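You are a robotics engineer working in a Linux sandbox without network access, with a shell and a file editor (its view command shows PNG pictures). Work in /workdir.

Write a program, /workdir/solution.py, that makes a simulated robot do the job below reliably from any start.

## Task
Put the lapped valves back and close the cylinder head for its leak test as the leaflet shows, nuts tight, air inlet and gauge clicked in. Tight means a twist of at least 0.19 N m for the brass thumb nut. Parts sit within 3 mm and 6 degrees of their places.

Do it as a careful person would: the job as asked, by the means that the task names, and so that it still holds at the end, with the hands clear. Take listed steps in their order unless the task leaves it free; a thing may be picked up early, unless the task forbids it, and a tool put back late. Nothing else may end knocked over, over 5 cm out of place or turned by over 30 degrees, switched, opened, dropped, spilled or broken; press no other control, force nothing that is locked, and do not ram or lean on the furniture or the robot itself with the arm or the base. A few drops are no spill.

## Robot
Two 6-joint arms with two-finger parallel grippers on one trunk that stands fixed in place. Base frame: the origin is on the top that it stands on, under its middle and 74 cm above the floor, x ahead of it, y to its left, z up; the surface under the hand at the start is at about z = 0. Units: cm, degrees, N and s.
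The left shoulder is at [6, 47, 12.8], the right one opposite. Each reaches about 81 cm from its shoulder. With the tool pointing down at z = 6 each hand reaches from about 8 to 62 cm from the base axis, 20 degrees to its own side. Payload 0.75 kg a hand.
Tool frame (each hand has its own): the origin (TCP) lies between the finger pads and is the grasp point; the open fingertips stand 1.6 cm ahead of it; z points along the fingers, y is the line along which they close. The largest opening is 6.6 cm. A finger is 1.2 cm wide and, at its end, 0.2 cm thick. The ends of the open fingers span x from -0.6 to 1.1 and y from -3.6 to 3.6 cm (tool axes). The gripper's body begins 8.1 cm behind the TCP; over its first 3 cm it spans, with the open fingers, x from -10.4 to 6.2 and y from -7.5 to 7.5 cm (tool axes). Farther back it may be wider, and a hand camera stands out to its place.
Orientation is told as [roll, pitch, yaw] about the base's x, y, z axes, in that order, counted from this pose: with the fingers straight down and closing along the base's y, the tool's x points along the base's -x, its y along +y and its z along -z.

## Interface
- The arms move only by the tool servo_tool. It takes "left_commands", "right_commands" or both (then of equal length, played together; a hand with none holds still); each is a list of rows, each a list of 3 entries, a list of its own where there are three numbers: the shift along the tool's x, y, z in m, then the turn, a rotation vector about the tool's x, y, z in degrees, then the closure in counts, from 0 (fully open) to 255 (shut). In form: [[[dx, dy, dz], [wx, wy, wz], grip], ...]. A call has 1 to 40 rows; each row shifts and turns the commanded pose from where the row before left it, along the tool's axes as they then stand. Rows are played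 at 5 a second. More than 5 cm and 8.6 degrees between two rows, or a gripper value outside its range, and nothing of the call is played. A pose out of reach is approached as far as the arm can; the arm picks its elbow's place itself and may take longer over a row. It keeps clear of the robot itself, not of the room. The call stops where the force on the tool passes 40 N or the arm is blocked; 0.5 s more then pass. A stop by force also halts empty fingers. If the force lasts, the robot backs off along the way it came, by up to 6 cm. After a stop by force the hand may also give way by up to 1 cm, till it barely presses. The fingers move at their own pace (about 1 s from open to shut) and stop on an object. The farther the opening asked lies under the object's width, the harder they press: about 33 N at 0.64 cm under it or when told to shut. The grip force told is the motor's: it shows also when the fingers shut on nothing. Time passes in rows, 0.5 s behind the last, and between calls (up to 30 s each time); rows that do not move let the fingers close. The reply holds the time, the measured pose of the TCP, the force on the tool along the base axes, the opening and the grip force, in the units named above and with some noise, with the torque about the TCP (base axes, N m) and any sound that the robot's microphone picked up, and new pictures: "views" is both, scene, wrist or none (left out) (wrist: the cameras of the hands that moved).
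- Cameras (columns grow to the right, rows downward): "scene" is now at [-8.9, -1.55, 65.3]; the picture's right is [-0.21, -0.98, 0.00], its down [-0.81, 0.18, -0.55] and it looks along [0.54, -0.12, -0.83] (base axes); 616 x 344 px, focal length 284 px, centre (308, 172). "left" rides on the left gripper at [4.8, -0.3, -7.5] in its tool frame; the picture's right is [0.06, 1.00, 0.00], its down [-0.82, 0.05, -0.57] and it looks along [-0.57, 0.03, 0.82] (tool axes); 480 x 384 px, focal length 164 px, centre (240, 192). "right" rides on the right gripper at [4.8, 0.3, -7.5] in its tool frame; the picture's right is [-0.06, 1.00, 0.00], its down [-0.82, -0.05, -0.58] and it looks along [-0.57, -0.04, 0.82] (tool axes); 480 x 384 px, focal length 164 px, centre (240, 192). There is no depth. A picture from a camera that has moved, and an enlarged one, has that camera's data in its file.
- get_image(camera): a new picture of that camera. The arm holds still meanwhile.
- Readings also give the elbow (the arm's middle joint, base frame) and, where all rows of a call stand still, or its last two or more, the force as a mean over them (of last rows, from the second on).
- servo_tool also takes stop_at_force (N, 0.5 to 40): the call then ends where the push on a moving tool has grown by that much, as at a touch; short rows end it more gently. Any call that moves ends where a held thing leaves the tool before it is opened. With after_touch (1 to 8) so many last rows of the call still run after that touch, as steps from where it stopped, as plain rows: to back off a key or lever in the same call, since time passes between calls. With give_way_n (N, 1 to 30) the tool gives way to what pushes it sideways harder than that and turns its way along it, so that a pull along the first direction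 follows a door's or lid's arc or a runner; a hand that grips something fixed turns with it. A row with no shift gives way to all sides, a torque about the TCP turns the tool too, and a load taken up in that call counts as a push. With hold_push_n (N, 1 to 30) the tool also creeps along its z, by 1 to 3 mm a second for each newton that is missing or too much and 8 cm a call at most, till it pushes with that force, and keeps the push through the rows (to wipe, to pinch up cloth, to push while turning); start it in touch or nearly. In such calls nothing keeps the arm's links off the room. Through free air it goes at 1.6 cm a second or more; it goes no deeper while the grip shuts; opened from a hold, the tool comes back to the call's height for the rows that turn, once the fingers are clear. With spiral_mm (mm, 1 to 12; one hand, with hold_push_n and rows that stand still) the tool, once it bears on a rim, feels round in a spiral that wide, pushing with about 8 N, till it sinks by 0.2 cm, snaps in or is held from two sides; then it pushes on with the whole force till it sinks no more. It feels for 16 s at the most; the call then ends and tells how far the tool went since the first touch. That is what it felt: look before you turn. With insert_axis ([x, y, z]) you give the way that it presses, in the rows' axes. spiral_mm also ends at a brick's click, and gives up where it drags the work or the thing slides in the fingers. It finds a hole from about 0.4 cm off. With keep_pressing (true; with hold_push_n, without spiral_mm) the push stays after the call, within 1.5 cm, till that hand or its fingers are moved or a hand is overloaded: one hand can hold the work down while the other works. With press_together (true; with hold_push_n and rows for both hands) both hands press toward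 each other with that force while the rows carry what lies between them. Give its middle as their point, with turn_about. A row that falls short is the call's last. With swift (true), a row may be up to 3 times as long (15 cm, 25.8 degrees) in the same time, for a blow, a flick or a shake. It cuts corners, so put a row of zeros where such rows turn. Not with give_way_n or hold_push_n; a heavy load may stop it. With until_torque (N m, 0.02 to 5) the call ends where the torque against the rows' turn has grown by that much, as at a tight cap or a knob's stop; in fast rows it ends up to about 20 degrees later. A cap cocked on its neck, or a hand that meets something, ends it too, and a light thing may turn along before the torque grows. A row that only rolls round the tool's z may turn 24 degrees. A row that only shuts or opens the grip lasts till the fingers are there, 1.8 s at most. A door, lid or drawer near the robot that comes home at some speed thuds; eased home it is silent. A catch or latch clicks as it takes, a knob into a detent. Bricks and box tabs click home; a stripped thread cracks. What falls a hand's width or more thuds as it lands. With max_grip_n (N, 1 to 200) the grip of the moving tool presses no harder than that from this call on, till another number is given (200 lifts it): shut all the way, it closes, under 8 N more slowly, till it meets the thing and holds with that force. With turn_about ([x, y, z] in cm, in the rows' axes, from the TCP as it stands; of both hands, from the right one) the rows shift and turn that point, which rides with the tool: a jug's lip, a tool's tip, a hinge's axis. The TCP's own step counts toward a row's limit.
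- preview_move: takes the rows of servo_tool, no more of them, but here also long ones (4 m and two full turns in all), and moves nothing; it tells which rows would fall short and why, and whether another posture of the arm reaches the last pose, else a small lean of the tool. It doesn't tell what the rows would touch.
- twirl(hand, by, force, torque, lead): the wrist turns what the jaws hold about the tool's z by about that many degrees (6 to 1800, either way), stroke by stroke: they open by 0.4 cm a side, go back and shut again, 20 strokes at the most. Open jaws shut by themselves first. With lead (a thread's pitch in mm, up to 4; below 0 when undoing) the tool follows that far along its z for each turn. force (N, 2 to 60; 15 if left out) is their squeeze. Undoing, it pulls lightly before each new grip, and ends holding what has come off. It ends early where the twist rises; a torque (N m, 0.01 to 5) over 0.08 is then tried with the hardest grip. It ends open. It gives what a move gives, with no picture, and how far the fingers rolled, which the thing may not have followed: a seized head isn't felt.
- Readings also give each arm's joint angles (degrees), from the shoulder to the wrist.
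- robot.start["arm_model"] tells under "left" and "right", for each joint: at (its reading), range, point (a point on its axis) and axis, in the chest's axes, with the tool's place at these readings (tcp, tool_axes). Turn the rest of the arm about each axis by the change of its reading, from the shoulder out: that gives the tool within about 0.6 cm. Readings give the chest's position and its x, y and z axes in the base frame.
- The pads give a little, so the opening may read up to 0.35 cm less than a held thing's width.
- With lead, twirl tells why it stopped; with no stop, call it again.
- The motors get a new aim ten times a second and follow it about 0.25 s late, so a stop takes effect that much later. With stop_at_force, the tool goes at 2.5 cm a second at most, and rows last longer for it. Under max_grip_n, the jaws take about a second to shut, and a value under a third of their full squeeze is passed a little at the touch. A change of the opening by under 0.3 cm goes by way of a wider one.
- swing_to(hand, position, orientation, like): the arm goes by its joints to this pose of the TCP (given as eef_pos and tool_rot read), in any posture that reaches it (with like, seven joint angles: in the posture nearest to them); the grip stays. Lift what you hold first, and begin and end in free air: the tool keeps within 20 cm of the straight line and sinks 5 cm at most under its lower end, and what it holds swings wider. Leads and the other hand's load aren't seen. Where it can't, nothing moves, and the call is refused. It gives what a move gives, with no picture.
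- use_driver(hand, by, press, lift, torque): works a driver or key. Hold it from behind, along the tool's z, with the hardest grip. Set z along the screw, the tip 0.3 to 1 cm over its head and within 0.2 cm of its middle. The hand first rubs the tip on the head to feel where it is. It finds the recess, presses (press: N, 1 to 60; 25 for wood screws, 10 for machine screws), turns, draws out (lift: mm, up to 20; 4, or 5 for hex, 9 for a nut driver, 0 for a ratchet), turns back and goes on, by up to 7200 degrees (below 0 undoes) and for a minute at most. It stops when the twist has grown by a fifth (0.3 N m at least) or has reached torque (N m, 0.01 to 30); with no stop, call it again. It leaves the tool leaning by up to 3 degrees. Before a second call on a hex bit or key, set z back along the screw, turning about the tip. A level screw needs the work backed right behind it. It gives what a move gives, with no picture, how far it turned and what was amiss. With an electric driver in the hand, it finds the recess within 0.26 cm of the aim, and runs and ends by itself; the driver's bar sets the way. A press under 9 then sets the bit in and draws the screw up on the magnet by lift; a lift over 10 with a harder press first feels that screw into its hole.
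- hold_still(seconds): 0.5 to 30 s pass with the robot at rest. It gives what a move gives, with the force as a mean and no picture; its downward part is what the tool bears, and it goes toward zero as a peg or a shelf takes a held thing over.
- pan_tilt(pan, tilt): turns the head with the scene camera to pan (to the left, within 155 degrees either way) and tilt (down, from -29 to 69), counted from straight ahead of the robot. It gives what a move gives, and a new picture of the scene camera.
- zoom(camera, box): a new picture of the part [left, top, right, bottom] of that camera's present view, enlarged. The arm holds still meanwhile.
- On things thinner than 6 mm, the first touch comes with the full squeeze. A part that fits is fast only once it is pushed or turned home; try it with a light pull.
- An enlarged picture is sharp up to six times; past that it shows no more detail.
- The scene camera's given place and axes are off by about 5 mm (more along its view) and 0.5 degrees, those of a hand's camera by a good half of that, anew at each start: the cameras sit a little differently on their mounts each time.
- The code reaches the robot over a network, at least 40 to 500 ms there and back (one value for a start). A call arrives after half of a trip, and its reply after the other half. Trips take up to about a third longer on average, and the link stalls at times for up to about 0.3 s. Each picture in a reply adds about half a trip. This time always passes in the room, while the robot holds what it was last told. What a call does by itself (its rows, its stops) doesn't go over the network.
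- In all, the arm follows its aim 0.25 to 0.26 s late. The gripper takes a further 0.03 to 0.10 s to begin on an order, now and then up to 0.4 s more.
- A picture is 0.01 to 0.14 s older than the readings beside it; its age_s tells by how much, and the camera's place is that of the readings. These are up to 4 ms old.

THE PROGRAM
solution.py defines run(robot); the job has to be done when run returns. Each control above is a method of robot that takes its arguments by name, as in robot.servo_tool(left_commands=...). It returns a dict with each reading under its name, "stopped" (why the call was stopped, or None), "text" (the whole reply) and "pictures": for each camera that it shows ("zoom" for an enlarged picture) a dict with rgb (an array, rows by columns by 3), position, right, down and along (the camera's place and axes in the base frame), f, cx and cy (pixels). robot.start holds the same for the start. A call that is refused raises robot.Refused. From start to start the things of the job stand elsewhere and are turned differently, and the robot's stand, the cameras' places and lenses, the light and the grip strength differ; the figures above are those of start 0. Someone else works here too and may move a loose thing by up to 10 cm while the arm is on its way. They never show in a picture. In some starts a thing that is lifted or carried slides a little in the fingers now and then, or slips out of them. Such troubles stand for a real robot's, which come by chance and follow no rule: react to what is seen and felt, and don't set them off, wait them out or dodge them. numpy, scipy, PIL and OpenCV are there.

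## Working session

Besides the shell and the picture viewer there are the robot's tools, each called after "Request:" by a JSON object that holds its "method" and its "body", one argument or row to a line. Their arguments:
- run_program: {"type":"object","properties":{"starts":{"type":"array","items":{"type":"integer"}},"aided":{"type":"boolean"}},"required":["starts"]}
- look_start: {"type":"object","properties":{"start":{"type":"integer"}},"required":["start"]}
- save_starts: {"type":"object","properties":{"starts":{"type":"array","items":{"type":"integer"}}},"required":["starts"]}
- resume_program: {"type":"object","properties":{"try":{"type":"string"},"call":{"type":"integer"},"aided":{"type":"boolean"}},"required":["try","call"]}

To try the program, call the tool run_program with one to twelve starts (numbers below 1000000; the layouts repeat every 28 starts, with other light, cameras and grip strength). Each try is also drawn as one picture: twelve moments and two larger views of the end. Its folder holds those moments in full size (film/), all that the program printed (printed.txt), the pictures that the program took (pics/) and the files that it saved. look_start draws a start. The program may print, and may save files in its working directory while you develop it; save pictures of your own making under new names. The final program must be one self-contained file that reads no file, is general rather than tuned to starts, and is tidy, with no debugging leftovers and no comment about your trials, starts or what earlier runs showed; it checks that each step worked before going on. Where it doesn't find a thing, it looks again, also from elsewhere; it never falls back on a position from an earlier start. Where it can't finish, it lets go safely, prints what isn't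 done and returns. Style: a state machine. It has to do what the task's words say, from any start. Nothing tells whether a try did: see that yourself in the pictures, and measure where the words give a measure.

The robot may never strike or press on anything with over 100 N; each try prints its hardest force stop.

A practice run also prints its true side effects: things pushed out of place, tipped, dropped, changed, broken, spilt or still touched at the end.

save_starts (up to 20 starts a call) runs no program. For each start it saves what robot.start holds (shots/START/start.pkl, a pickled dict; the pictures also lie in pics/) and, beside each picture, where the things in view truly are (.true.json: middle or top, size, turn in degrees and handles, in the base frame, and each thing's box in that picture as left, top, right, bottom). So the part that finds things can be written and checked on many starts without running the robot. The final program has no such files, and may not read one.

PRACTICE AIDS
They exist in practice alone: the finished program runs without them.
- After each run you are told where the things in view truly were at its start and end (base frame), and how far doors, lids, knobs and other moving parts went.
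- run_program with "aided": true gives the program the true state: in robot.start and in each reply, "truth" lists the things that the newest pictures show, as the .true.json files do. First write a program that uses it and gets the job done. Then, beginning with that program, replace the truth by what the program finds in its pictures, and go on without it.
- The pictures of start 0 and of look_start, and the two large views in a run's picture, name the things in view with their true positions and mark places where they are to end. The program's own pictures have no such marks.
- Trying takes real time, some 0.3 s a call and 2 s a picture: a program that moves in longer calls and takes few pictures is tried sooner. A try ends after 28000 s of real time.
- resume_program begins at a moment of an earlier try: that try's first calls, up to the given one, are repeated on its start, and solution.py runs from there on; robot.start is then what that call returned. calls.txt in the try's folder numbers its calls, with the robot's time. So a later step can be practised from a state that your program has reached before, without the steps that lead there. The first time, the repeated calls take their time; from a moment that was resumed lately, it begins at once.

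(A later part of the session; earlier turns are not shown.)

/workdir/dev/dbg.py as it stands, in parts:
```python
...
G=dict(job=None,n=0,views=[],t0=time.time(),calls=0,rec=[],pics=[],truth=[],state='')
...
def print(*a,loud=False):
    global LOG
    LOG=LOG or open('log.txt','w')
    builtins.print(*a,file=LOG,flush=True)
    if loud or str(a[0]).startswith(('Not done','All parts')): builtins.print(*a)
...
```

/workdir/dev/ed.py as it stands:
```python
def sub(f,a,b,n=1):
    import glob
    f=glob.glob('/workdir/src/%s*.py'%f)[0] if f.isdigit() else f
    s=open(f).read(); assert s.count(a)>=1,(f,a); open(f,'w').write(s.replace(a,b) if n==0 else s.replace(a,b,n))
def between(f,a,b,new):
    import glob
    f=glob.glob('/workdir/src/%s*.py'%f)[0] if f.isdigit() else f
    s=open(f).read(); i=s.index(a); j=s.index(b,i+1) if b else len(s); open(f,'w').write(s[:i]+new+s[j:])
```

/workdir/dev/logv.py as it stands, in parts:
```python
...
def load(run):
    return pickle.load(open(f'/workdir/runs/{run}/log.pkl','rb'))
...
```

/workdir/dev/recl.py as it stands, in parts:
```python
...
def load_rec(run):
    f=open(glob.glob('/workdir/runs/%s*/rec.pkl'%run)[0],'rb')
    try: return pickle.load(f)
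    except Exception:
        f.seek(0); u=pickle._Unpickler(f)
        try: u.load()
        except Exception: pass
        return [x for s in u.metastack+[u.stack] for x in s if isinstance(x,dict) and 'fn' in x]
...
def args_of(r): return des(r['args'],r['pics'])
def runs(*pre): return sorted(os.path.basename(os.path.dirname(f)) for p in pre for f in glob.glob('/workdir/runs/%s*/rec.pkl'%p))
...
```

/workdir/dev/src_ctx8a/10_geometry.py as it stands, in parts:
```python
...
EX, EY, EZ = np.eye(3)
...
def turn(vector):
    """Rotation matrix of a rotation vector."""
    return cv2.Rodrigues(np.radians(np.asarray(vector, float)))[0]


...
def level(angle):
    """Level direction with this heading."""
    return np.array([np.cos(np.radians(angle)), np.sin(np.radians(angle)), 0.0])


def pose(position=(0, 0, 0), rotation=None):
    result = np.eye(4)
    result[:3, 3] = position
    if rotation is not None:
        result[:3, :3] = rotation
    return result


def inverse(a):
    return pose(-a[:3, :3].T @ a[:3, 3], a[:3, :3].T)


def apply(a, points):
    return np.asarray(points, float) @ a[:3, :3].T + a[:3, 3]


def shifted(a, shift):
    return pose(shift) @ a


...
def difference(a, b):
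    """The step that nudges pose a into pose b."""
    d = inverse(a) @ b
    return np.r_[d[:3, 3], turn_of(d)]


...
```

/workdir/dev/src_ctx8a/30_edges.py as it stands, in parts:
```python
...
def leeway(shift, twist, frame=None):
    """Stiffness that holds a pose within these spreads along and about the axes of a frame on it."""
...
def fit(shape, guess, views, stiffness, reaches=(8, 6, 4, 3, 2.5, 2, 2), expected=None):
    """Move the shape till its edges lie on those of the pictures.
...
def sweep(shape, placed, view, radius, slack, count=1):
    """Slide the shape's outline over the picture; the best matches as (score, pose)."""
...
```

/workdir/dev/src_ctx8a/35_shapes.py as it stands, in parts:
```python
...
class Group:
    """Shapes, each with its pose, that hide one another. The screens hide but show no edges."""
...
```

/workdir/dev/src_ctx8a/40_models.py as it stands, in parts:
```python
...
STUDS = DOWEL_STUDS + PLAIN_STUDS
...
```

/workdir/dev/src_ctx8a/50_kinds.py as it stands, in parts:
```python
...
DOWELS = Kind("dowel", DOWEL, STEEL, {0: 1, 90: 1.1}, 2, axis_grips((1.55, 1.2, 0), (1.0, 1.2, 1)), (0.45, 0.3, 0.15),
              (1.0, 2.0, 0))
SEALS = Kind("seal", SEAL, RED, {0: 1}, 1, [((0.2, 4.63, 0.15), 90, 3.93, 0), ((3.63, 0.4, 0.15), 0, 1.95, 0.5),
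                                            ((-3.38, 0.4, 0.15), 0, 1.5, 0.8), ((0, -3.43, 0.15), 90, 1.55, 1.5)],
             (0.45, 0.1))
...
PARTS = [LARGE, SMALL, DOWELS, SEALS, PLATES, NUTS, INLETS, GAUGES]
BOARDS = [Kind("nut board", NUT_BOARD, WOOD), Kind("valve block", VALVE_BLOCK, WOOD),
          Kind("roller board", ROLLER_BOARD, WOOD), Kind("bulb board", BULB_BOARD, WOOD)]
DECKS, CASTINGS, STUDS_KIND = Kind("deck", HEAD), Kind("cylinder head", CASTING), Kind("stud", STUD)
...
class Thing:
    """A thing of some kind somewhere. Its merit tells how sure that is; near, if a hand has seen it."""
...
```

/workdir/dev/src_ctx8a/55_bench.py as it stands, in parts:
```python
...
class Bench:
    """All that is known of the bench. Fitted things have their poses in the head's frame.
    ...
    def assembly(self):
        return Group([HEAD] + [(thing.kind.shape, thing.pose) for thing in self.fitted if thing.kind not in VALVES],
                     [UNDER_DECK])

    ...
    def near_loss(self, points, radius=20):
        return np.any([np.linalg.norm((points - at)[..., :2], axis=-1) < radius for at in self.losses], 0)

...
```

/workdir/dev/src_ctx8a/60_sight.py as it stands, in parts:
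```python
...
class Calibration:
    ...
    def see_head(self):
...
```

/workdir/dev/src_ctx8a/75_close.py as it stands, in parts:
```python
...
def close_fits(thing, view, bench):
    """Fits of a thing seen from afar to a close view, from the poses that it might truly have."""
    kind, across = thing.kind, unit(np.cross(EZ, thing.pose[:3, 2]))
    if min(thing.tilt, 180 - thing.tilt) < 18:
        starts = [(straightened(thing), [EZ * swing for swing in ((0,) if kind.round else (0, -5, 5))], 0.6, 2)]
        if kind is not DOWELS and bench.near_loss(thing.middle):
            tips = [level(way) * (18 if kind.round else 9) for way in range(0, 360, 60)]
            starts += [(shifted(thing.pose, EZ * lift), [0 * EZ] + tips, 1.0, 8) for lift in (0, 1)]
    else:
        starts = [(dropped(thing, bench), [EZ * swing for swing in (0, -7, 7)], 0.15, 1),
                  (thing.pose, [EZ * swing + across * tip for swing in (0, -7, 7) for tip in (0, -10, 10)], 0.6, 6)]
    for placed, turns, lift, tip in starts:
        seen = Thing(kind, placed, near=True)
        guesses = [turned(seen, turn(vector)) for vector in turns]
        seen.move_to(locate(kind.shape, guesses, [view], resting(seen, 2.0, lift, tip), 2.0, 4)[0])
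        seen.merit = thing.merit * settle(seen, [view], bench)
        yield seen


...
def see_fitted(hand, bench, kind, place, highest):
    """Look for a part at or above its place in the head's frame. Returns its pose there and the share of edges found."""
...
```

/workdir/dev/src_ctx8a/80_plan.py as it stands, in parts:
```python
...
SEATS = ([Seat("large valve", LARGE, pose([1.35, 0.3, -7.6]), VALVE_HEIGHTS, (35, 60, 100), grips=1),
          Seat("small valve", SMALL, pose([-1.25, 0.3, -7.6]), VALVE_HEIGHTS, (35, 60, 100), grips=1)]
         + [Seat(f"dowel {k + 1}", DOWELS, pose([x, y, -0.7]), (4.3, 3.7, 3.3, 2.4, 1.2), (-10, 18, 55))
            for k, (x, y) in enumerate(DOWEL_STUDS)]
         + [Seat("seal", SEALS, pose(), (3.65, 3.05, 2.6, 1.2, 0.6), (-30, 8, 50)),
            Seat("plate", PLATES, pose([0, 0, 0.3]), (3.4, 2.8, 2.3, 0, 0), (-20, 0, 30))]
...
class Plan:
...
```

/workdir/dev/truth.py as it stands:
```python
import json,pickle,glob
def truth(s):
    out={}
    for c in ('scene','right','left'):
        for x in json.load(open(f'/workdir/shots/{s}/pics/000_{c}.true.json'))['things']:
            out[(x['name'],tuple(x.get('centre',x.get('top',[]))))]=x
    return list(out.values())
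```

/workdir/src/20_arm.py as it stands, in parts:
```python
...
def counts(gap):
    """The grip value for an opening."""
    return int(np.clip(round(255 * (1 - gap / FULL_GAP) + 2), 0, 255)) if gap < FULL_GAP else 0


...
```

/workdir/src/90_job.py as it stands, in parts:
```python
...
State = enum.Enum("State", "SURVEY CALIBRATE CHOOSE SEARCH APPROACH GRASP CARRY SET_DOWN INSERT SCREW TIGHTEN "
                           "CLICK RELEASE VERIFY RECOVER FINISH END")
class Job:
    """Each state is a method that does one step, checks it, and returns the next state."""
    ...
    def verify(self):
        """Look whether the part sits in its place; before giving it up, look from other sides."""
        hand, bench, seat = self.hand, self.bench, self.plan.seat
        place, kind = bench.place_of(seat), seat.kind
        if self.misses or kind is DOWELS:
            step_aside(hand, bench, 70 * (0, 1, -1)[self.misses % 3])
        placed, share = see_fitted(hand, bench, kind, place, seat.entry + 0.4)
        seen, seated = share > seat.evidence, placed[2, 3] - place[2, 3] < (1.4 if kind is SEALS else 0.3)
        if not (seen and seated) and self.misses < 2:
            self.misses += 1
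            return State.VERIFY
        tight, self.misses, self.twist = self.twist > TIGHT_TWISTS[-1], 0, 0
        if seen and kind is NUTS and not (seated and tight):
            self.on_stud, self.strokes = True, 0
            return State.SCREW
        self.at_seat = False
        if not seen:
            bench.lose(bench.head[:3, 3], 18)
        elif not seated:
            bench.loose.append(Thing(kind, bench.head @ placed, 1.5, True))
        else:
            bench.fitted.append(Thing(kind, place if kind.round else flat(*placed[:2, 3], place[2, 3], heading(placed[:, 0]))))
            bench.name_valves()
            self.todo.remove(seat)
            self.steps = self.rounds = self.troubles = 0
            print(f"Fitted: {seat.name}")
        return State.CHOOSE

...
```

View /workdir/v/a.png

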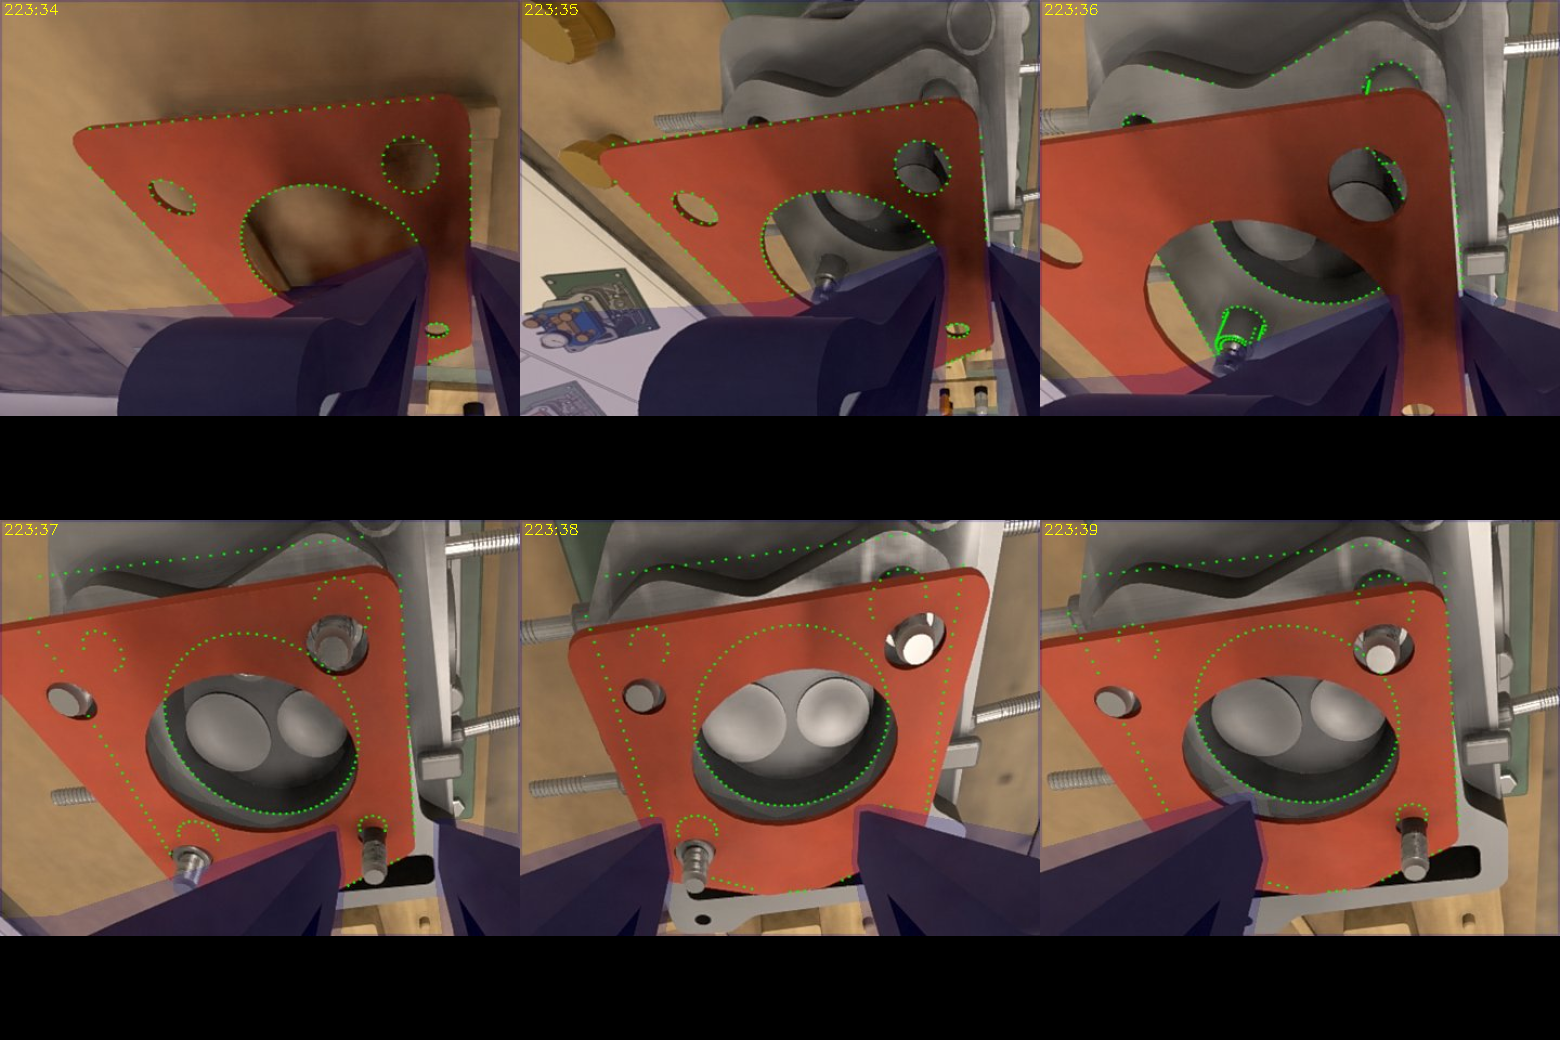

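```bash
cd /workdir && cp -r src dev/src_ctx9a && cat dev/ed.py && cat src/20_arm.py && cat src/40_models.py | sed -n 1,77p
```

```text
def sub(f,a,b,n=1):
    import glob
    f=glob.glob('/workdir/src/%s*.py'%f)[0] if f.isdigit() else f
    s=open(f).read(); assert s.count(a)>=1,(f,a); open(f,'w').write(s.replace(a,b) if n==0 else s.replace(a,b,n))
def between(f,a,b,new):
    import glob
    f=glob.glob('/workdir/src/%s*.py'%f)[0] if f.isdigit() else f
    s=open(f).read(); i=s.index(a); j=s.index(b,i+1) if b else len(s); open(f,'w').write(s[:i]+new+s[j:])
# --------------------------------------------------------------------------------------------
# The arms
# --------------------------------------------------------------------------------------------

SHOULDERS = {"left": np.array([6.0, 47.0, 12.8]), "right": np.array([6.0, -47.0, 12.8])}
MOUNTS = {"left": pose([4.752, -0.277, -7.449], turn([-28.081, -26.451, 83.616])),
          "right": pose([4.745, 0.293, -7.526], turn([-26.878, -28.518, 90.198]))}
UPPER_ARM, FOREARM, WRIST_TO_TCP = np.array([6.0, 0.0, 30.0]), 30.0, 19.974
JOINT_RANGE = np.array([[-170, -100, 14, -170, 12, -170], [170, 66, 172, 170, 122, 170]], float)
FULL_GAP = 6.6


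def forward(side, q):
    """Tool pose for the six joint angles."""
    upper = turn(EZ * q[0]) @ turn(EY * q[1])
    fore = upper @ turn(EY * q[2])
    tool = fore @ turn(EZ * q[3]) @ turn(EY * q[4]) @ turn(EZ * q[5])
    return pose(SHOULDERS[side] + upper @ UPPER_ARM + fore[:, 2] * FOREARM + tool[:, 2] * WRIST_TO_TCP, tool)


def backward(side, tool):
    """Joint angles for a tool pose; a wrist out of reach gives the stretched arm."""
    wrist = tool[:3, 3] - tool[:3, 2] * WRIST_TO_TCP - SHOULDERS[side]
    out, upper = np.hypot(wrist[0], wrist[1]), np.linalg.norm(UPPER_ARM)
    bend = np.arccos(np.clip((wrist @ wrist - upper ** 2 - FOREARM ** 2) / (2 * upper * FOREARM), -1, 1))
    lean = np.arctan2(out, wrist[2]) - np.arctan2(FOREARM * np.sin(bend), upper + FOREARM * np.cos(bend))
    crook = np.arctan2(UPPER_ARM[0], UPPER_ARM[2])
    q = np.degrees([np.arctan2(wrist[1], wrist[0]), lean - crook, bend + crook])
    m = (turn(EZ * q[0]) @ turn(EY * (q[1] + q[2]))).T @ tool[:3, :3]
    return np.r_[q, np.degrees([np.arctan2(m[1, 2], m[0, 2]), np.arccos(np.clip(m[2, 2], -1, 1)),
                                np.arctan2(m[2, 1], -m[2, 0])])]


def overhang(q):
    """How far the wrist stands out from the shoulder's upright axis, on which the arm has no heading."""
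    return (turn(EY * q[1]) @ UPPER_ARM)[0] + FOREARM * np.sin(np.radians(q[1] + q[2]))


def joint_margin(q):
    """Degrees left to the nearest limit; below 0 the pose is out of reach."""
    return float(min((q - JOINT_RANGE[0]).min(), (JOINT_RANGE[1] - q).min(), 3 * (overhang(q) - 6)))


def counts(gap):
    """The grip value for an opening."""
    return int(np.clip(round(255 * (1 - gap / FULL_GAP) + 2), 0, 255)) if gap < FULL_GAP else 0


def read_pose(reply, side):
    rotation = Rotation.from_euler("xyz", reply[side + "_tool_rot"], degrees=True).as_matrix()
    return pose(reply[side + "_eef_pos"], rotation @ TOOL_DOWN)


class Interrupted(Exception):
    """A move was stopped or fell short."""


class Hand:
    """One arm. Poses are true ones: the readings are corrected by what calibration has found.

    Each joint sticks till its command leads by a certain lag, which is added to the commands.
    Every move tells a little about three things for each joint: the lag's middle, its half width,
    and where the command itself lies, which is not told and is lost when a move is stopped.
    """

    LAG = np.array([[0.0, -0.7, -0.45, 0.0, 0.0, 0.0], [0.2, 0.6, 0.45, 0.3, 0.25, 0.3]]).T
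    LOADED = np.array([0.1, 1.0, 0.7, 0.2, 0.3, 0.05])

    def __init__(self, robot, side):
        self.robot, self.side = robot, side
        self.errors = np.zeros(19)
        self.grip, self.heard, self.white, self.wariness = 0, "", None, 0.0
        self.reply = robot.start
        self.q = backward(side, read_pose(robot.start, side))
        self.lag = self.LAG.copy()
        self.command = self.q + self.lag[:, 0]
        self.doubt = np.array([np.diag([0.2 * load, 0.5 * width, width]) ** 2 for load, width in zip(self.LOADED, self.LAG[:, 1])])
        self.way, self.run_up = np.zeros(6), np.zeros(6)

    def true_joints(self, q, errors=None):
        errors = self.errors if errors is None else errors
        upper, fore = np.sin(np.radians([q[1] + 11.3, q[1] + q[2]]))
        tool = np.sin(np.radians(q[1] + q[2] + q[4]))
        sag = np.array([0, errors[6] * upper + errors[7] * fore, errors[8] * fore, 0, errors[9] * tool, 0])
        return q + errors[:6] + sag

    def links(self, q):
        """Points along the upper arm and the forearm."""
        q = self.true_joints(q)
        upper = turn(EZ * q[0]) @ turn(EY * q[1])
        shoulder = SHOULDERS[self.side] + self.errors[16:]
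        elbow = shoulder + upper @ UPPER_ARM
        wrist = elbow + upper @ turn(EY * q[2])[:, 2] * FOREARM
        return np.vstack([np.linspace(shoulder, elbow, 9)[3:], np.linspace(elbow, wrist, 12)])

    def joints_for(self, tool):
        wanted = backward(self.side, shifted(tool, -self.errors[16:]))
        q = wanted
        for _ in range(3):
            q = q + wanted - self.true_joints(q)
        return q

    def mount(self, errors=None):
        return nudged(MOUNTS[self.side], (self.errors if errors is None else errors)[10:16])

    def picture_joints(self, picture):
        return backward(self.side, camera_pose(picture) @ inverse(MOUNTS[self.side]))

    def tool_at(self, q, errors=None):
        errors = self.errors if errors is None else errors
        return shifted(forward(self.side, self.true_joints(q, errors)), errors[16:])

    @property
    def tool(self):
        return self.tool_at(self.q)

    @property
    def gap(self):
        return self.reply[self.side + "_finger_gap"]

    @property
    def force(self):
        return np.array(self.reply[self.side + "_force"])

    @property
    def twist(self):
        """Torque with which the hand turns clockwise, seen from above."""
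        return self.reply[self.side + "_torque"][2]

    def note(self, reply, learn=True):
        q = backward(self.side, read_pose(reply, self.side))
        moved = q - self.q
        self.reply, self.q = reply, q
        travel = np.abs(moved[1:3]).sum()
        self.doubt[:, 0, 0] += self.LOADED ** 2 * ((0.006 * travel) ** 2 + 4e-4)
        self.doubt[:, 2, 2] += min(self.doubt[:, 2, 2].max() * (np.abs(moved[:5]).max() / 120) ** 2, 1.0)
        surprises = self.command - q - self.lag[:, 0] - self.way * self.lag[:, 1]
        telling = (moved * self.way > 0.12) | (self.run_up > 2.5) | (self.run_up > 0) & (surprises * self.way > 0.2)
        for j in np.flatnonzero(learn & (self.way != 0) & telling):
            h, surprise = np.array([1.0, self.way[j], -1.0]), surprises[j]
            spread = h @ self.doubt[j] @ h + 0.1 ** 2
            gain = self.doubt[j] @ h / (spread * max(1.0, abs(surprise) / (3 * np.sqrt(spread))))
            self.lag[j] += gain[:2] * surprise
            self.command[j] += gain[2] * surprise
            self.doubt[j] -= np.outer(gain, h @ self.doubt[j])
        self.run_up = np.zeros(6)

    def lose_track(self):
        """After a call that moved the command by itself, take it to lie where the arm rests."""
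        middle, width = self.lag.T
        reset = "now the measured one" in self.reply["text"]
        self.command = self.q + (np.clip(0, middle - width, middle + width) if reset else middle)
        self.doubt[:, 2, 2] += np.array([0.7, 0.7, 0.7, 1.0, 1.0, 3.0]) ** 2
        self.way = np.zeros(6)

    def send(self, rows, command, learn, **options):
        """Play rows that take the command to these joint angles."""
        reply = self.robot.servo_tool(**{self.side + "_commands": rows}, **options)
        short = "out of reach" in reply["text"]
        self.command = command.copy()
        self.heard += reply["text"].partition("heard:")[2].partition("\n")[0]
        self.note(reply, learn and not (short or reply["stopped"]))
        if short or reply["stopped"]:
            missed = np.linalg.norm(difference(forward(self.side, self.q), forward(self.side, command - self.lag[:, 0]))[:3])
            self.lose_track()
            if reply["stopped"] or missed > 1.0:
                raise Interrupted(reply["stopped"] or "out of reach")

    def play(self, commands, learn=True):
        """Send joint commands as rows."""
        rows, reached = [], [self.command]
        for q in commands:
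            start = reached[-1]
            step = difference(forward(self.side, start), forward(self.side, q))
            parts = int(max(np.linalg.norm(step[:3]) / 4.5, np.linalg.norm(step[3:]) / 7.8)) + 1
            for here in np.linspace(start, q, parts + 1)[1:]:
                step = difference(forward(self.side, reached[-1]), forward(self.side, here))
                rows.append([(step[:3] / 100).tolist(), step[3:].tolist(), self.grip])
                reached.append(here)
        for first in range(0, len(rows), 40):
            self.send(rows[first:first + 40], reached[min(first + 40, len(rows))], learn and first + 40 >= len(rows))

    def roll(self, angle, gap, learn=False, **options):
        """Set the fingers, then turn the last joint alone."""
        self.grip, count = counts(gap), int(abs(angle) / 23.9) + 1
        rows = [[[0, 0, 0], [0, 0, float(part)], self.grip] for part in [0] + [angle / count] * count]
        self.way = np.eye(6)[5] * np.sign(angle)
        self.send(rows, self.command + np.eye(6)[5] * angle, learn, **options)

    def follow(self, path, **options):
        """Follow joint angles, leading each joint by its lag in the way that it has to go."""
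        commands, before, lead = [], self.q, self.command - self.q
        self.way, self.run_up = np.zeros(6), np.zeros(6)
        for q in path:
            going = np.abs(q - before) > 0.05
            self.run_up = np.where(going, self.run_up * (self.way == np.sign(q - before)) + np.abs(q - before), self.run_up)
            self.way = np.where(going, np.sign(q - before), self.way)
            lead = np.where(going, self.lag[:, 0] + self.way * self.lag[:, 1], lead)
            before = np.where(going, q, before)
            commands.append(before + lead)
        self.play(commands, **options)

    def line(self, target, speed=2.5, **options):
        """Move straight to a pose, by so many cm a row."""
        start = self.tool
        step = difference(start, target)
        count = int(max(np.linalg.norm(step[:3]) / speed, np.linalg.norm(step[3:]) / (2.5 * speed))) + 1
        self.follow([self.joints_for(nudged(start, step * k / count)) for k in range(1, count + 1)], **options)

    def reach(self, target, within, speed=2.5):
        """Move straight to a pose, and correct till the TCP is near enough to it."""
        for _ in range(3):
            self.line(target, speed)
            error = difference(self.tool, target)
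            if np.linalg.norm(error[:3]) < within and np.linalg.norm(error[3:]) < 6 * within:
                break

    def slopes(self, point):
        """How far a point of the tool goes for a degree of each joint."""
        here = apply(self.tool, point)
        return np.array([apply(self.tool_at(self.q + 0.1 * step), point) - here for step in np.eye(6)]).T / 0.1

    def inch(self, change, **options):
        """Turn some joints a little; the others are left to stick where they are."""
        way = np.sign(change)
        fresh = self.q + change + self.lag[:, 0] + 0.85 * way * self.lag[:, 1]
        onward = self.command + change
        command = np.where(way == 0, self.command, np.where(way == self.way, onward, fresh))
        self.way = np.where(way == 0, self.way, way)
        self.play([command], **options)

    def trim(self, point, goal, within):
        """Bring a point of the tool to where the shoulder alone will sink it to a goal.

        The joints move in jerks of about a millimetre, so it may take several tries.
        """
        way_down = self.slopes(point)[:, 1]
        onto_level = np.c_[np.eye(2), -way_down[:2] / way_down[2]]
        for _ in range(10):
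            error = onto_level @ (goal - apply(self.tool, point))
            if np.linalg.norm(error) <= within:
                break
            slopes = onto_level @ self.slopes(point)
            joints = next((c for c in ([0, 4], [0, 2]) if np.linalg.svd(slopes[:, c])[1][-1] > 0.17), [0, 2])
            change = np.zeros(6)
            change[joints] = np.linalg.lstsq(slopes[:, joints], error, rcond=0.05)[0]
            self.inch(change * (np.abs(change) * np.linalg.norm(slopes, axis=0) > 0.55 * within))

    def sink(self, point, depth):
        """Lower a point of the tool by the shoulder alone, which leaves the other joints as trimmed."""
        self.inch(np.eye(6)[1] * -depth / self.slopes(point)[2, 1], learn=False)

    def set_gap(self, gap):
        self.grip = counts(gap)
        self.play([self.command], learn=False)
# --------------------------------------------------------------------------------------------
# The cylinder head. Its frame: the origin on the deck in the middle of the chamber, y toward
# the chain tunnel.
# --------------------------------------------------------------------------------------------

DECK_HEIGHT = 10.2
DOWEL_STUDS = [(-2.7, -2.9), (3.3, 3.3)]
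PLAIN_STUDS = [(-2.7, 3.5), (3.3, -2.6)]
STUDS = DOWEL_STUDS + PLAIN_STUDS
STUD_TOP = 2.6
STUD = Lathe([(0.386, 0), (0.386, STUD_TOP - 0.09), (0.297, STUD_TOP)], [(0.297, STUD_TOP)], pitch=0.25)
DECK = Lines(
    [ring([0, 0, 0], 2.738, 1, 0.25), ring([3.992, 7.799, 0], 0.309, 1)]
    + [ring([x, y, 0], 0.698) for x, y in DOWEL_STUDS] + [ring([x, y, 0], 0.466) for x, y in PLAIN_STUDS]
    + [stroke([*a, 0], [*b, 0], 1, 0.25, 0.45) for a, b in [
        ((-4.685, 5.119), (4.277, 5.119)), ((4.277, 5.119), (4.277, 6.681)),
        ((4.277, 6.681), (-4.685, 6.681)), ((-4.685, 6.681), (-4.685, 5.119))]]
    + [stroke([*a, 0], [*b, 0], 0, 0.3) for a, b in [
        ((5.246, 7.335), (4.641, -2.249)), ((-3.947, -2.836), (-4.293, 3.13)), ((-4.792, 7.452), (1.565, 7.787)),
        ((-5.612, 4.89), (-5.612, 6.553)), ((0, -3.518), (-2.054, -4.213)), ((1.076, -3.466), (2.543, -3.945))]])
BARE_DECK = [(4.3, 0.5, 0), (-3.5, 0.5, 0), (0, 4.2, 0), (2, 4.3, 0), (-2, 7.2, 0), (-1, 7.2, 0), (1, 7.2, 0)]
HEAD = Group([DECK] + [(STUD, pose([x, y, 0])) for x, y in STUDS])
UNDER_DECK = Group([box(-5.8, 5.4, -4.4, 8.3, -1.1, 0, holes=[(0, 0, 2.738)] + [(x, y, 0.6) for x, y in DOWEL_STUDS]),
                    box(-5.8, 5.4, -4.4, 8.3, -DECK_HEIGHT, -1.05)])
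BOLT = Lathe([(0.7, -DECK_HEIGHT), (0.7, -8.5)], [(0.55, -8.5)])
CASTING = Group([box(-5.8, 5.4, -4.4, 8.3, -DECK_HEIGHT, 0), box(-6.0, 6.0, -6.4, 9.3, -DECK_HEIGHT, -1.4),
                 box(-8.4, 9.4, 1.4, 3.1, -3.1, -1.9), box(0, 8.8, -2.9, -2.0, -2.9, -2.0), box(-8.4, 0, -2.9, -1.9, -5.9, -5.0)]
                + [(BOLT, pose([x, y, 0])) for x in (-6.3, 6.3) for y in (-6.75, 9.75)])
BASE_PLATE = box(-7.5, 7.5, -7.9, 10.9, -DECK_HEIGHT, -9.0)

# --------------------------------------------------------------------------------------------
# The parts. The origin of each is in the middle of its foot, with z up as it sits when fitted;
# seal and plate have the head's x and y.
# --------------------------------------------------------------------------------------------


def valve_shape(r):
    profile = [(0.245, 0), (0.245, 5.5), (0.31, 5.9), (0.44, 6.2), (r - 0.2, 6.44), (r, 6.65), (r, 6.8)]
    return Lathe(profile, [(0.22, 0), (0.245, 5.0), (r - 0.2, 6.44), (r, 6.65), (r, 6.8)], 0.12)


LARGE_VALVE, SMALL_VALVE = valve_shape(1.245), valve_shape(1.045)
DOWEL = Lathe([(0.595, 0.02), (0.595, 1.98)], [(0.567, 0.02), (0.567, 1.98), (0.427, 1.98, 1), (0.427, 0.02, -1)], 0.1)
NUT = Lathe([(0.85, 0), (0.85, 1.79), (1.11, 1.79), (1.2, 1.89), (1.2, 3.1), (1.11, 3.2)],
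            [(0.52, 0, -1), (0.85, 0), (1.11, 1.79), (1.11, 3.2)])
INLET = Lathe([(0.445, 0), (0.445, 1.2), (0.695, 1.2), (0.695, 3.1), (0.37, 3.1), (0.37, 4.3)],
              [(0.445, 0), (0.695, 1.2), (0.695, 3.1), (0.37, 3.1), (0.37, 4.3)], 0.1)
GAUGE = Lathe([(0.445, 0), (0.445, 1.2), (0.675, 1.2), (0.675, 3.18), (2.085, 3.18), (2.085, 4.85), (1.877, 5)],
              [(0.445, 0), (0.675, 1.2), (2.085, 3.18), (2.085, 4.85), (1.877, 5, -1)])
COVER_OUTLINE = [(-4.1, -4.2), (4.6, -4.2), (4.6, 4.7), (1.2, 6.6), (-0.8, 6.6), (-4.1, 4.7)]
PORTS = [(0.2, -1.7), (0.2, 1.7)]
SEAL = Slab(COVER_OUTLINE, 0, 0.3, [(x, y, 0.645) for x, y in DOWEL_STUDS] + [(x, y, 0.455) for x, y in PLAIN_STUDS]
            + [(0, 0, 2.67)], trim=0.6)
PLATE = Group([Slab(COVER_OUTLINE, 0, 1.2, [(x, y, 0.66) for x, y in DOWEL_STUDS]
                    + [(x, y, 0.48) for x, y in PLAIN_STUDS], trim=0.6),
               box(-0.88, 1.29, -2.79, 2.79, 1.2, 2.8, holes=[(x, y, 0.58) for x, y in PORTS], trim=0.3)])

PEG = Lathe([(0.34, 0), (0.34, 0.65)], [(0.3, 0.65)], 0.3)
NUT_BOARD = Group([box(-6.8, 2.8, -7.1, 7.1, 0, 0.8, pitch=0.5),
                   box(2.8, 6.8, -7.1, 7.1, 0, 1.7, holes=[(4.8, 1.6, 0.5), (4.8, -4.4, 0.5)], pitch=0.5)]
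                  + [(PEG, pose([x, y, 0.8])) for x, y in [(-4.6, -5.1), (-4.6, 0), (-4.6, 5.1), (0.4, 5.1)]])
VALVE_BLOCK = Group([box(-4.35, 0.75, -6, 6, 0, 0.8, pitch=0.5),
                     box(0.75, 4.35, -6, 6, 0, 3.2, holes=[(2.55, 3, 0.3), (2.55, -3, 0.3)], pitch=0.5)]
                    + [(PEG, pose([-2.25, y, 0.8])) for y in (-3, 3)])
ROLLER_BOARD = Group([box(-11.9, 11.9, -6.6, 6.6, 0, 0.6, pitch=0.5)]
                     + [box(x - 1, x + 1, y - 0.75, y + 0.75, 0.6, 2.6, pitch=1.5) for x in (-9, 0, 9) for y in (-4.4, 0, 4.4)])
BULB = Lathe([(0.9, 0), (0.9, 4.0), (0.4, 4.7)], [(0.4, 4.7)], 0.6)
RIVET = Lathe([(0.8, 0), (0.8, 3.0)], [(0.8, 3.0)], 0.6)
BULB_BOARD = Group([box(-7.85, 3.85, -4.85, 4.85, 0, 0.5, pitch=0.4), box(3.85, 7.85, -4.85, 4.85, 0, 1.65, pitch=0.4)],
                   [(shape, pose([x, y, z])) for shape, x, z in [(BULB, -5.4, 0.5), (BULB, 0.1, 0.5), (RIVET, 5.8, 0)]
                    for y in (-2.5, 2.5)])

# The robot's own feet: as they look, and as far out as its controller keeps the hands from them
SHOULDER_BODY = Lathe([(9.6, 0), (9.6, 0.9), (7.2, 0.9), (7.2, 9), (5.5, 17)], [(7.2, 0)])
ARM_BASE = Lathe([(11.3, 0), (11.3, 7.5), (5.7, 7.5), (5.7, 12.4)], [(11.3, 0)])
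MAST_FOOT = Lathe([(5.5, 0), (5.5, 1.5), (3.5, 1.5), (3.5, 8)], [(5.5, 0)])
MAST = Group([MAST_FOOT, Lathe([(3.8, 0), (3.8, 60)], [(3.8, 0)]), box(-20, 0, -5, 5, 0, 75)])
```

```bash
cd /workdir/dev && python3 - <<'E'
from ed import *
between('75','def see_fitted(',None,'''def see_fitted(hand, bench, kind, place, highest):
    """Look for a part at or above its place in the head's frame; a flat one may also hang aslant on the studs.

    Returns its pose there and the share of edges found.
    """
    view, head = see_head(hand, bench, Thing(kind, bench.head @ place))

    def fitted(guess, slide, tip, reach):
        shape = Group([kind.shape], [(bench.assembly(), inverse(guess))])
        placed, share = fit(shape, head @ guess, [view], leeway((slide, slide, 2 * slide), tip), (reach, 0.8 * reach, 3, 2, 2))
        return inverse(head) @ placed, share

    fits = [fitted(shifted(place, EZ * height), 0.08, 1.0, 5) for height in np.arange(0, highest, 0.3)]
    placed, share = max(fits, key=lambda result: result[1] + 0.08 * (result is fits[0]))
    if not kind.round and share < 0.6:
        guesses = [place @ pose(EZ * height, turn(level(way) * tip)) for height in np.arange(0.5, highest, 0.35)
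                   for way in range(0, 360, 20) for tip in (4, 8, 12, 16, 20) if 0.06 * tip < height < 3.2 - 0.06 * tip]
        scores = [sweep(kind.shape, head @ guess, view, 1, 4) for guess in guesses]
        for k in sorted(range(len(guesses)), key=lambda k: -sum(score for score, _ in scores[k]))[:8]:
            other, other_share = fitted(fitted(guesses[k], 0.15, 3.0, 10)[0], 0.15, 3.0, 5)
            if other_share > share + 0.1 * (placed[2, 2] > 0.999):
                placed, share = other, other_share
    return placed, share
''')
E
cd /workdir && cat dev/lib.py | head -30; cat > dev/u1.py <<'E'
from recl import *
import sys,time
for run in runs(*sys.argv[1:]):
    for r in load_rec(run):
        if r['fn']=='see_fitted' and r['args'][2][1] in('seal','plate'):
            a=args_of(r); t=time.time(); p,s=see_fitted(*a)
            print(run,r['n'],a[2].name,np.round(difference(a[3],p),2),'%.2f'%s,'top %.2f'%(apply(p,np.c_[STUDS,np.zeros(4)])[:,2].max()-a[3][2,3]),'%.1fs'%(time.time()-t),flush=True)
E
cd dev && python3 u1.py 036 035 2>&1 | tail -50
```

```text
import glob,sys
sys.path.insert(0,'/workdir/dev')
from logv import *
from truth import truth
import json,time
np.set_printoptions(precision=2,suppress=True,linewidth=170)
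for _f in sorted(glob.glob('/workdir/src/*.py')): exec(compile(open(_f).read(),_f,'exec'))
def draw(view,items,scale=1,gamma=0.8):
    m=(255*(view.rgb/255.)**gamma).astype(np.uint8)
    m[view.hidden>0]=(m[view.hidden>0]*0.7+np.array([0,0,50])).astype(np.uint8)
    m=cv2.resize(m,None,fx=scale,fy=scale,interpolation=cv2.INTER_CUBIC)
    cols=[(0,255,0),(255,0,255),(0,255,255),(255,255,0),(255,0,0)]
    for k,(shape,T) in enumerate(items):
        for u in outline(shape,T,view)[1]:
            cv2.circle(m,tuple(int(v) for v in np.rint(((u+.5)*scale-.5)*16)),12,cols[k%5],-1,cv2.LINE_AA,4)
    return m
def crop(m,c,w,h=None):
    h=h or w
    return cv2.getRectSubPix(m,(int(w),int(h)),(float(c[0]),float(c[1])))
def bundle(make,params,obs,free,reaches=(4,3,2,2),prior=None,verbose=True):
    """make(params)->shape; obs: list of [views, pose, spread, expected]; refines params in `free` and poses"""
    params=dict(params); p0=dict(params)
    for reach in reaches:
        shape=make(params); n=len(free)
        H=np.diag([1/(prior or {}).get(k,0.2)**2 for k in free]); b=H@np.array([p0[k]-params[k] for k in free])
        alts=[make({**params,k:params[k]+1e-3}) for k in free]; sh=[]
        for o in obs:
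            views,T,spread,exp=o
            T,share=fit(shape,T,views,spread,(reach,reach),exp); o[1]=T; sh.append(share)
            A=np.zeros((n+6,n+6)); g=np.zeros(n+6)
035_start196 31 seal [-0.03  0.01  0.    0.14 -0.1  -0.05] 0.89 top 0.02 0.4s
035_start196 37 plate [ 0.02  0.09 -0.09 -0.19 -0.03  0.04] 0.86 top -0.08 0.3s
035_start205 31 seal [-0.01 -0.02 -0.02  0.05 -0.04 -0.17] 0.90 top -0.01 0.3s
035_start205 37 plate [ 0.03  0.01 -0.03  0.59  0.17  0.02] 0.69 top 0.01 0.3s
035_start207 34 seal [ 0.01 -0.01 -0.01  0.18 -0.03  0.2 ] 0.80 top -0.00 0.3s
035_start207 40 plate [ 0.05 -0.   -0.01 -0.13  0.01 -0.  ] 0.81 top -0.00 0.3s
035_start212 37 seal [-0.03  0.01  0.01  0.04  0.24 -0.04] 0.90 top 0.02 0.3s
035_start212 43 plate [ 0.03  0.08 -0.05 -0.2   0.41  0.14] 0.86 top -0.02 0.3s
035_start213 37 seal [-0.01 -0.01  0.    0.19 -0.01 -0.21] 0.92 top 0.01 0.2s
035_start213 43 plate [ 0.03 -0.01 -0.08  0.03 -0.   -0.19] 0.84 top -0.08 0.3s
035_start215 31 seal [-0.02  0.   -0.    0.18  0.03  0.11] 0.83 top 0.01 0.3s
035_start215 37 plate [-0.04  0.07 -0.1  -0.13  0.12 -0.14] 0.83 top -0.09 0.3s
035_start216 32 seal [ 0.    0.01 -0.01 -0.27 -0.06  0.02] 0.90 top 0.01 0.3s
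035_start216 38 plate [ 0.05  0.04 -0.02 -0.04  0.2   0.04] 0.68 top -0.01 0.3s
035_start217 32 seal [-0.09  0.04 -0.01  0.31  0.22  0.08] 0.88 top 0.02 0.4s
035_start217 38 plate [ 0.02  0.06 -0.07 -0.04  0.26  0.23] 0.84 top -0.06 0.3s
036_start200 37 seal [-0.06 -0.01  0.01 -0.34 -0.15  0.14] 0.89 top 0.03 0.4s
036_start200 43 plate [-0.08  0.06 -0.02 -0.23 -0.18 -0.11] 0.88 top 0.00 0.4s
036_start203 35 seal [ 0.02 -0.06  0.    0.34  0.13  0.04] 0.83 top 0.03 0.3s
036_start203 41 plate [ 0.05  0.02 -0.03  0.47  0.    0.  ] 0.68 top -0.01 0.3s
036_start209 37 seal [-0.    0.01 -0.02 -0.28  0.1  -0.6 ] 0.89 top -0.00 0.2s
036_start209 43 plate [-0.03  0.09 -0.06 -0.15  0.17  0.08] 0.84 top -0.04 0.3s
036_start219 35 seal [ 0.03  0.07  0.01  0.07 -0.15  0.15] 0.88 top 0.03 0.3s
036_start219 41 plate [ 0.06  0.1  -0.08 -0.24 -0.23  0.01] 0.83 top -0.06 0.3s
036_start220 34 seal [-0.06  0.02 -0.01  0.22  0.2   0.12] 0.90 top 0.01 0.3s
036_start220 40 plate [ 0.08  0.04 -0.07 -0.07  0.37 -0.01] 0.83 top -0.05 0.3s
036_start221 31 seal [ 0.02 -0.04 -0.01  0.23  0.11  0.3 ] 0.82 top 0.01 0.3s
036_start221 37 plate [ 0.03  0.08 -0.08 -0.03  0.38  0.17] 0.84 top -0.06 1.2s
036_start222 36 seal [-0.    0.    0.01  0.21 -0.05  0.03] 0.83 top 0.02 0.3s
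036_start222 42 plate [ 0.04  0.06 -0.02 -0.22  0.03 -0.06] 0.83 top -0.01 0.3s
036_start223 37 seal [  0.01  -0.02   1.32 -12.18  -3.94  -0.54] 0.84 top 2.09 0.8s
036_start223 38 seal [  0.01  -0.01   1.31 -12.23  -3.85  -0.45] 0.83 top 2.08 0.8s
036_start223 39 seal [  0.01  -0.01   1.31 -12.24  -3.97  -0.51] 0.86 top 2.09 0.9s
```

```bash
cd /workdir && sed -n 160,176p runs/036_start223/calls.txt | cut -c1-150; cd dev && python3 - <<'E'
from ed import *
sub('75','''        if kind is not DOWELS and bench.near_loss(thing.middle):
''','''        if thing.near and not kind.round:
            starts.append((thing.pose, [0 * EZ], 0.6, 3))
        if kind is not DOWELS and bench.near_loss(thing.middle):
''')
sub('90','''        seen, seated = share > seat.evidence, placed[2, 3] - place[2, 3] < (1.4 if kind is SEALS else 0.3)
''','''        highest = apply(placed, [(x, y, 0) for x, y in ([(0, 0)] if kind.round else STUDS)])[:, 2].max()
        seen, seated = share > seat.evidence, highest - place[2, 3] < (1.4 if kind is SEALS else 0.3)
''')
E
cat > /workdir/dev/e34.py <<'E'


# resume harness: restore from the last 'choose' record before a call
RES=('036_start223',174,'seal')
def des(x):
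    KN={k.name:k for k in PARTS+BOARDS+[DECKS,CASTINGS]}
    if isinstance(x,list): return [des(v) for v in x]
    if not isinstance(x,tuple): return x
    if x[0]=='T': return Thing(KN[x[1]],x[2].copy(),x[3],x[4])
    if x[0]=='B':
        b=Bench(); vars(b).update({k:des(v) for k,v in x[1].items()}); return b
    return x
def _survey(self):
    rec=pickle.load(open('/workdir/runs/%s/rec.pkl'%RES[0],'rb'))
    r=[r for r in rec if r['fn']=='choose' and r['call']<=RES[1]][-1]
    self.bench=des(r['args'][0]); self.bench.losses=[]
    for h,x in zip(self.hands,r['args'][1]): h.errors,h.white=x[3].copy(),x[5]
    self.todo=[s for s in SEATS if s.name in r['todo']]
    self.hand.grip=counts(self.hand.gap)
    self.plan=Plan(0,self.hand,None,None,self.todo[0]); self.at_seat=True
    G['job']=self; G['limit']=self.hand.reply['clock']+150
    return State.VERIFY
Job.survey=_survey
_run=run
def run(robot):
    s=pickle.load(open('/workdir/shots/27/start.pkl','rb'))
    robot.start['pictures']=s['pictures']
    _run(robot)
E
cd /workdir && cat dev/b.sh && dev/b.sh d dev/e34.py && grep -n "def apply" -A4 src/10_geometry.py
```

```text
160 277.5 s servo_tool
161 277.7 s zoom
162 278.1 s zoom
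163 279.2 s servo_tool
164 280.1 s servo_tool
165 281.1 s servo_tool
166 282.1 s servo_tool
167 283.2 s servo_tool
168 284.3 s servo_tool
169 285.6 s servo_tool
170 285.8 s zoom
171 287.2 s servo_tool
172 287.4 s zoom
173 288.8 s servo_tool
174 289.0 s zoom
175 292.5 s servo_tool
176 292.7 s zoom
#!/bin/bash
# build solution.py: b.sh (clean) or b.sh d [extra files] (with the development wrapper)
cd /workdir
python3 - "$@" <<'P'
import sys,glob
parts=[open(f).read().rstrip('\n') for f in sorted(glob.glob('src/*.py'))]
s='\n\n\n'.join(parts)+'\n'
if len(sys.argv)>1: s+=open('dev/dbg.py').read()+''.join(open(f).read() for f in sys.argv[2:])
open('solution.py','w').write(s)
P
python3 -m py_compile solution.py && python3 -c "import solution" && (python3 -m pyflakes solution.py 2>/dev/null; true)
72:def apply(a, points):
73-    return np.asarray(points, float) @ a[:3, :3].T + a[:3, 3]
74-
75-
76-def shifted(a, shift):
```

Request:
{"method": "resume_program", "body": {
  "try": "036_start223",
  "call": 173,
  "aided": true
}}

```text
start 223: the program ran to its end; ended at 331 s after 42 calls; force stops 0; side effects: none; picture: runs/037_start223/film.png
truly, at the start (base frame, cm): large lapped valve middle [42.3, -6.4, 0.7], turned -40.0 degrees; small lapped valve middle [49.3, -19.1, 0.6], turned 57.0 degrees; hollow dowel middle [10.9, -1.7, 1.0], turned -88.0 degrees; hollow dowel middle [24.5, 11.6, 1.8], turned 78.0 degrees; red rubber seal middle [38.2, 8.0, 1.4], turned -79.0 degrees; blue test plate middle [40.8, -29.0, 1.4], turned 86.0 degrees; brass thumb nut middle [43.2, -20.2, 1.6], turned -72.0 degrees; brass thumb nut middle [50.2, -43.3, 1.6], turned -30.0 degrees; brass thumb nut middle [7.9, -18.7, 1.6], turned -100.0 degrees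; brass thumb nut middle [47.3, -14.3, 1.6], turned -77.0 degrees; yellow air inlet middle [40.9, -38.2, 2.2], turned 18.0 degrees; pressure gauge middle [29.3, -26.8, 2.5], turned -45.0 degrees; valve block middle [26.3, 7.9, 1.6], turned -88.0 degrees; nut board middle [27.3, -34.6, 0.9], turned -90.0 degrees; seal rest middle [38.1, 7.0, 0.6], turned -79.0 degrees; orange indicator bulb middle [30.5, 22.0, 2.9], turned -90.0 degrees
truly, at the end (base frame, cm): large lapped valve middle [29.7, -14.9, 6.0], turned -126.0 degrees; small lapped valve middle [27.0, -14.9, 6.0], turned -123.0 degrees; hollow dowel middle [25.6, -18.1, 10.5], turned -75.0 degrees; hollow dowel middle [31.6, -11.9, 10.5], turned -68.0 degrees; red rubber seal middle [28.6, -14.0, 11.4], turned -91.0 degrees; blue test plate middle [40.8, -29.0, 1.4], turned 86.0 degrees; brass thumb nut middle [43.2, -20.2, 1.6], turned -72.0 degrees; brass thumb nut middle [50.2, -43.3, 1.6], turned -30.0 degrees; brass thumb nut middle [7.9, -18.7, 1.6], turned -100.0 degrees; brass thumb nut middle [47.3, -14.3, 1.6], turned -77.0 degrees; yellow air inlet middle [40.9, -38.2, 2.2], turned 18.0 degrees; pressure gauge middle [29.3, -26.8, 2.5], turned -45.0 degrees; long reflector middle [36.5, 39.4, 1.0], turned -90.0 degrees; black lamp surround middle [46.5, 46.0, 0.7], turned -90.0 degrees; clear stop bulb middle [25.0, 27.0, 3.1], turned -90.0 degrees; nut board middle [27.3, -34.6, 0.9], turned -90.0 degrees
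    return interp_func(x, xp, fp, left, right)
ValueError: object too deep for desired array

Traceback (most recent call last):
  File "solution.py", line 2556, in new
    try: r=old(self)
           ~~~^^^^^^
  File "solution.py", line 2444, in finish
    self.park()
    ~~~~~~~~~^^
  File "solution.py", line 2097, in park
    self.go(PARKED[self.hand.side])
    ~~~~~~~^^^^^^^^^^^^^^^^^^^^^^^^
  File "solution.py", line 2092, in go
    self.hand.follow(route(self.hand, q, self.bench.obstacles(margin=margin), self.load))
                     ~~~~~^^^^^^^^^^^^^^^^^^^^^^^^^^^^^^^^^^^^^^^^^^^^^^^^^^^^^^^^^^^^^^
  File "solution.py", line 1191, in route
    (up, first), (down, last) = climb(hand.q), climb(goal)
                                ~~~~~^^^^^^^^
  File "solution.py", line 1185, in climb
    ways.append((min(free(p, -9) + 0.1 * k for k, p in enumerate(way[1:9])) - 0.3 * np.linalg.norm(slant), way))
                 ~~~^^^^^^^^^^^^^^^^^^^^^^^^^^^^^^^^^^^^^^^^^^^^^^^^^^^^^^^
  File "solution.py", line 1185, in <genexpr>
    ways.append((min(free(p, -9) + 0.1 * k for k, p in enumerate(way[1:9])) - 0.3 * np.linalg.norm(slant), way))
                     ~~~~^^^^^^^
  File "solution.py", line 1178, in free
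    return obstacles.arm_clearance(hand, q, gap, load, floor)
           ~~~~~~~~~~~~~~~~~~~~~~~^^^^^^^^^^^^^^^^^^^^^^^^^^^
  File "solution.py", line 1137, in arm_clearance
    free = self.clearance(np.vstack([apply(hand.tool_at(q), gripper), links]),
  File "solution.py", line 1129, in clearance
    least = min(2.5, (np.minimum(points[:, 2] - floor, self.leaflet_distance(points)) - pads).min())
                                                       ~~~~~~~~~~~~~~~~~~~~~^^^^^^^^
  File "solution.py", line 1125, in leaflet_distance
    return corner_distance((np.interp(y, *self.leaflets) + LEAFLET_SLOPE * z - x) * 0.95, z - LEAFLET_TOP)
                            ~~~~~~~~~^^^^^^^^^^^^^^^^^^^
ValueError: object too deep for desired array

Not done: seal, plate, thumb nut 1, thumb nut 2, thumb nut 3, thumb nut 4, air inlet, gauge
```

```bash
cd /workdir && python3 - <<'E'
s=open('dev/e34.py').read()
s=s.replace("    return x\ndef _survey","    if x[0]=='U': return tuple(des(v) for v in x[1])\n    return x\ndef _survey")
open('dev/e34.py','w').write(s)
E
dev/b.sh d dev/e34.py
```

```text
(no output)
```

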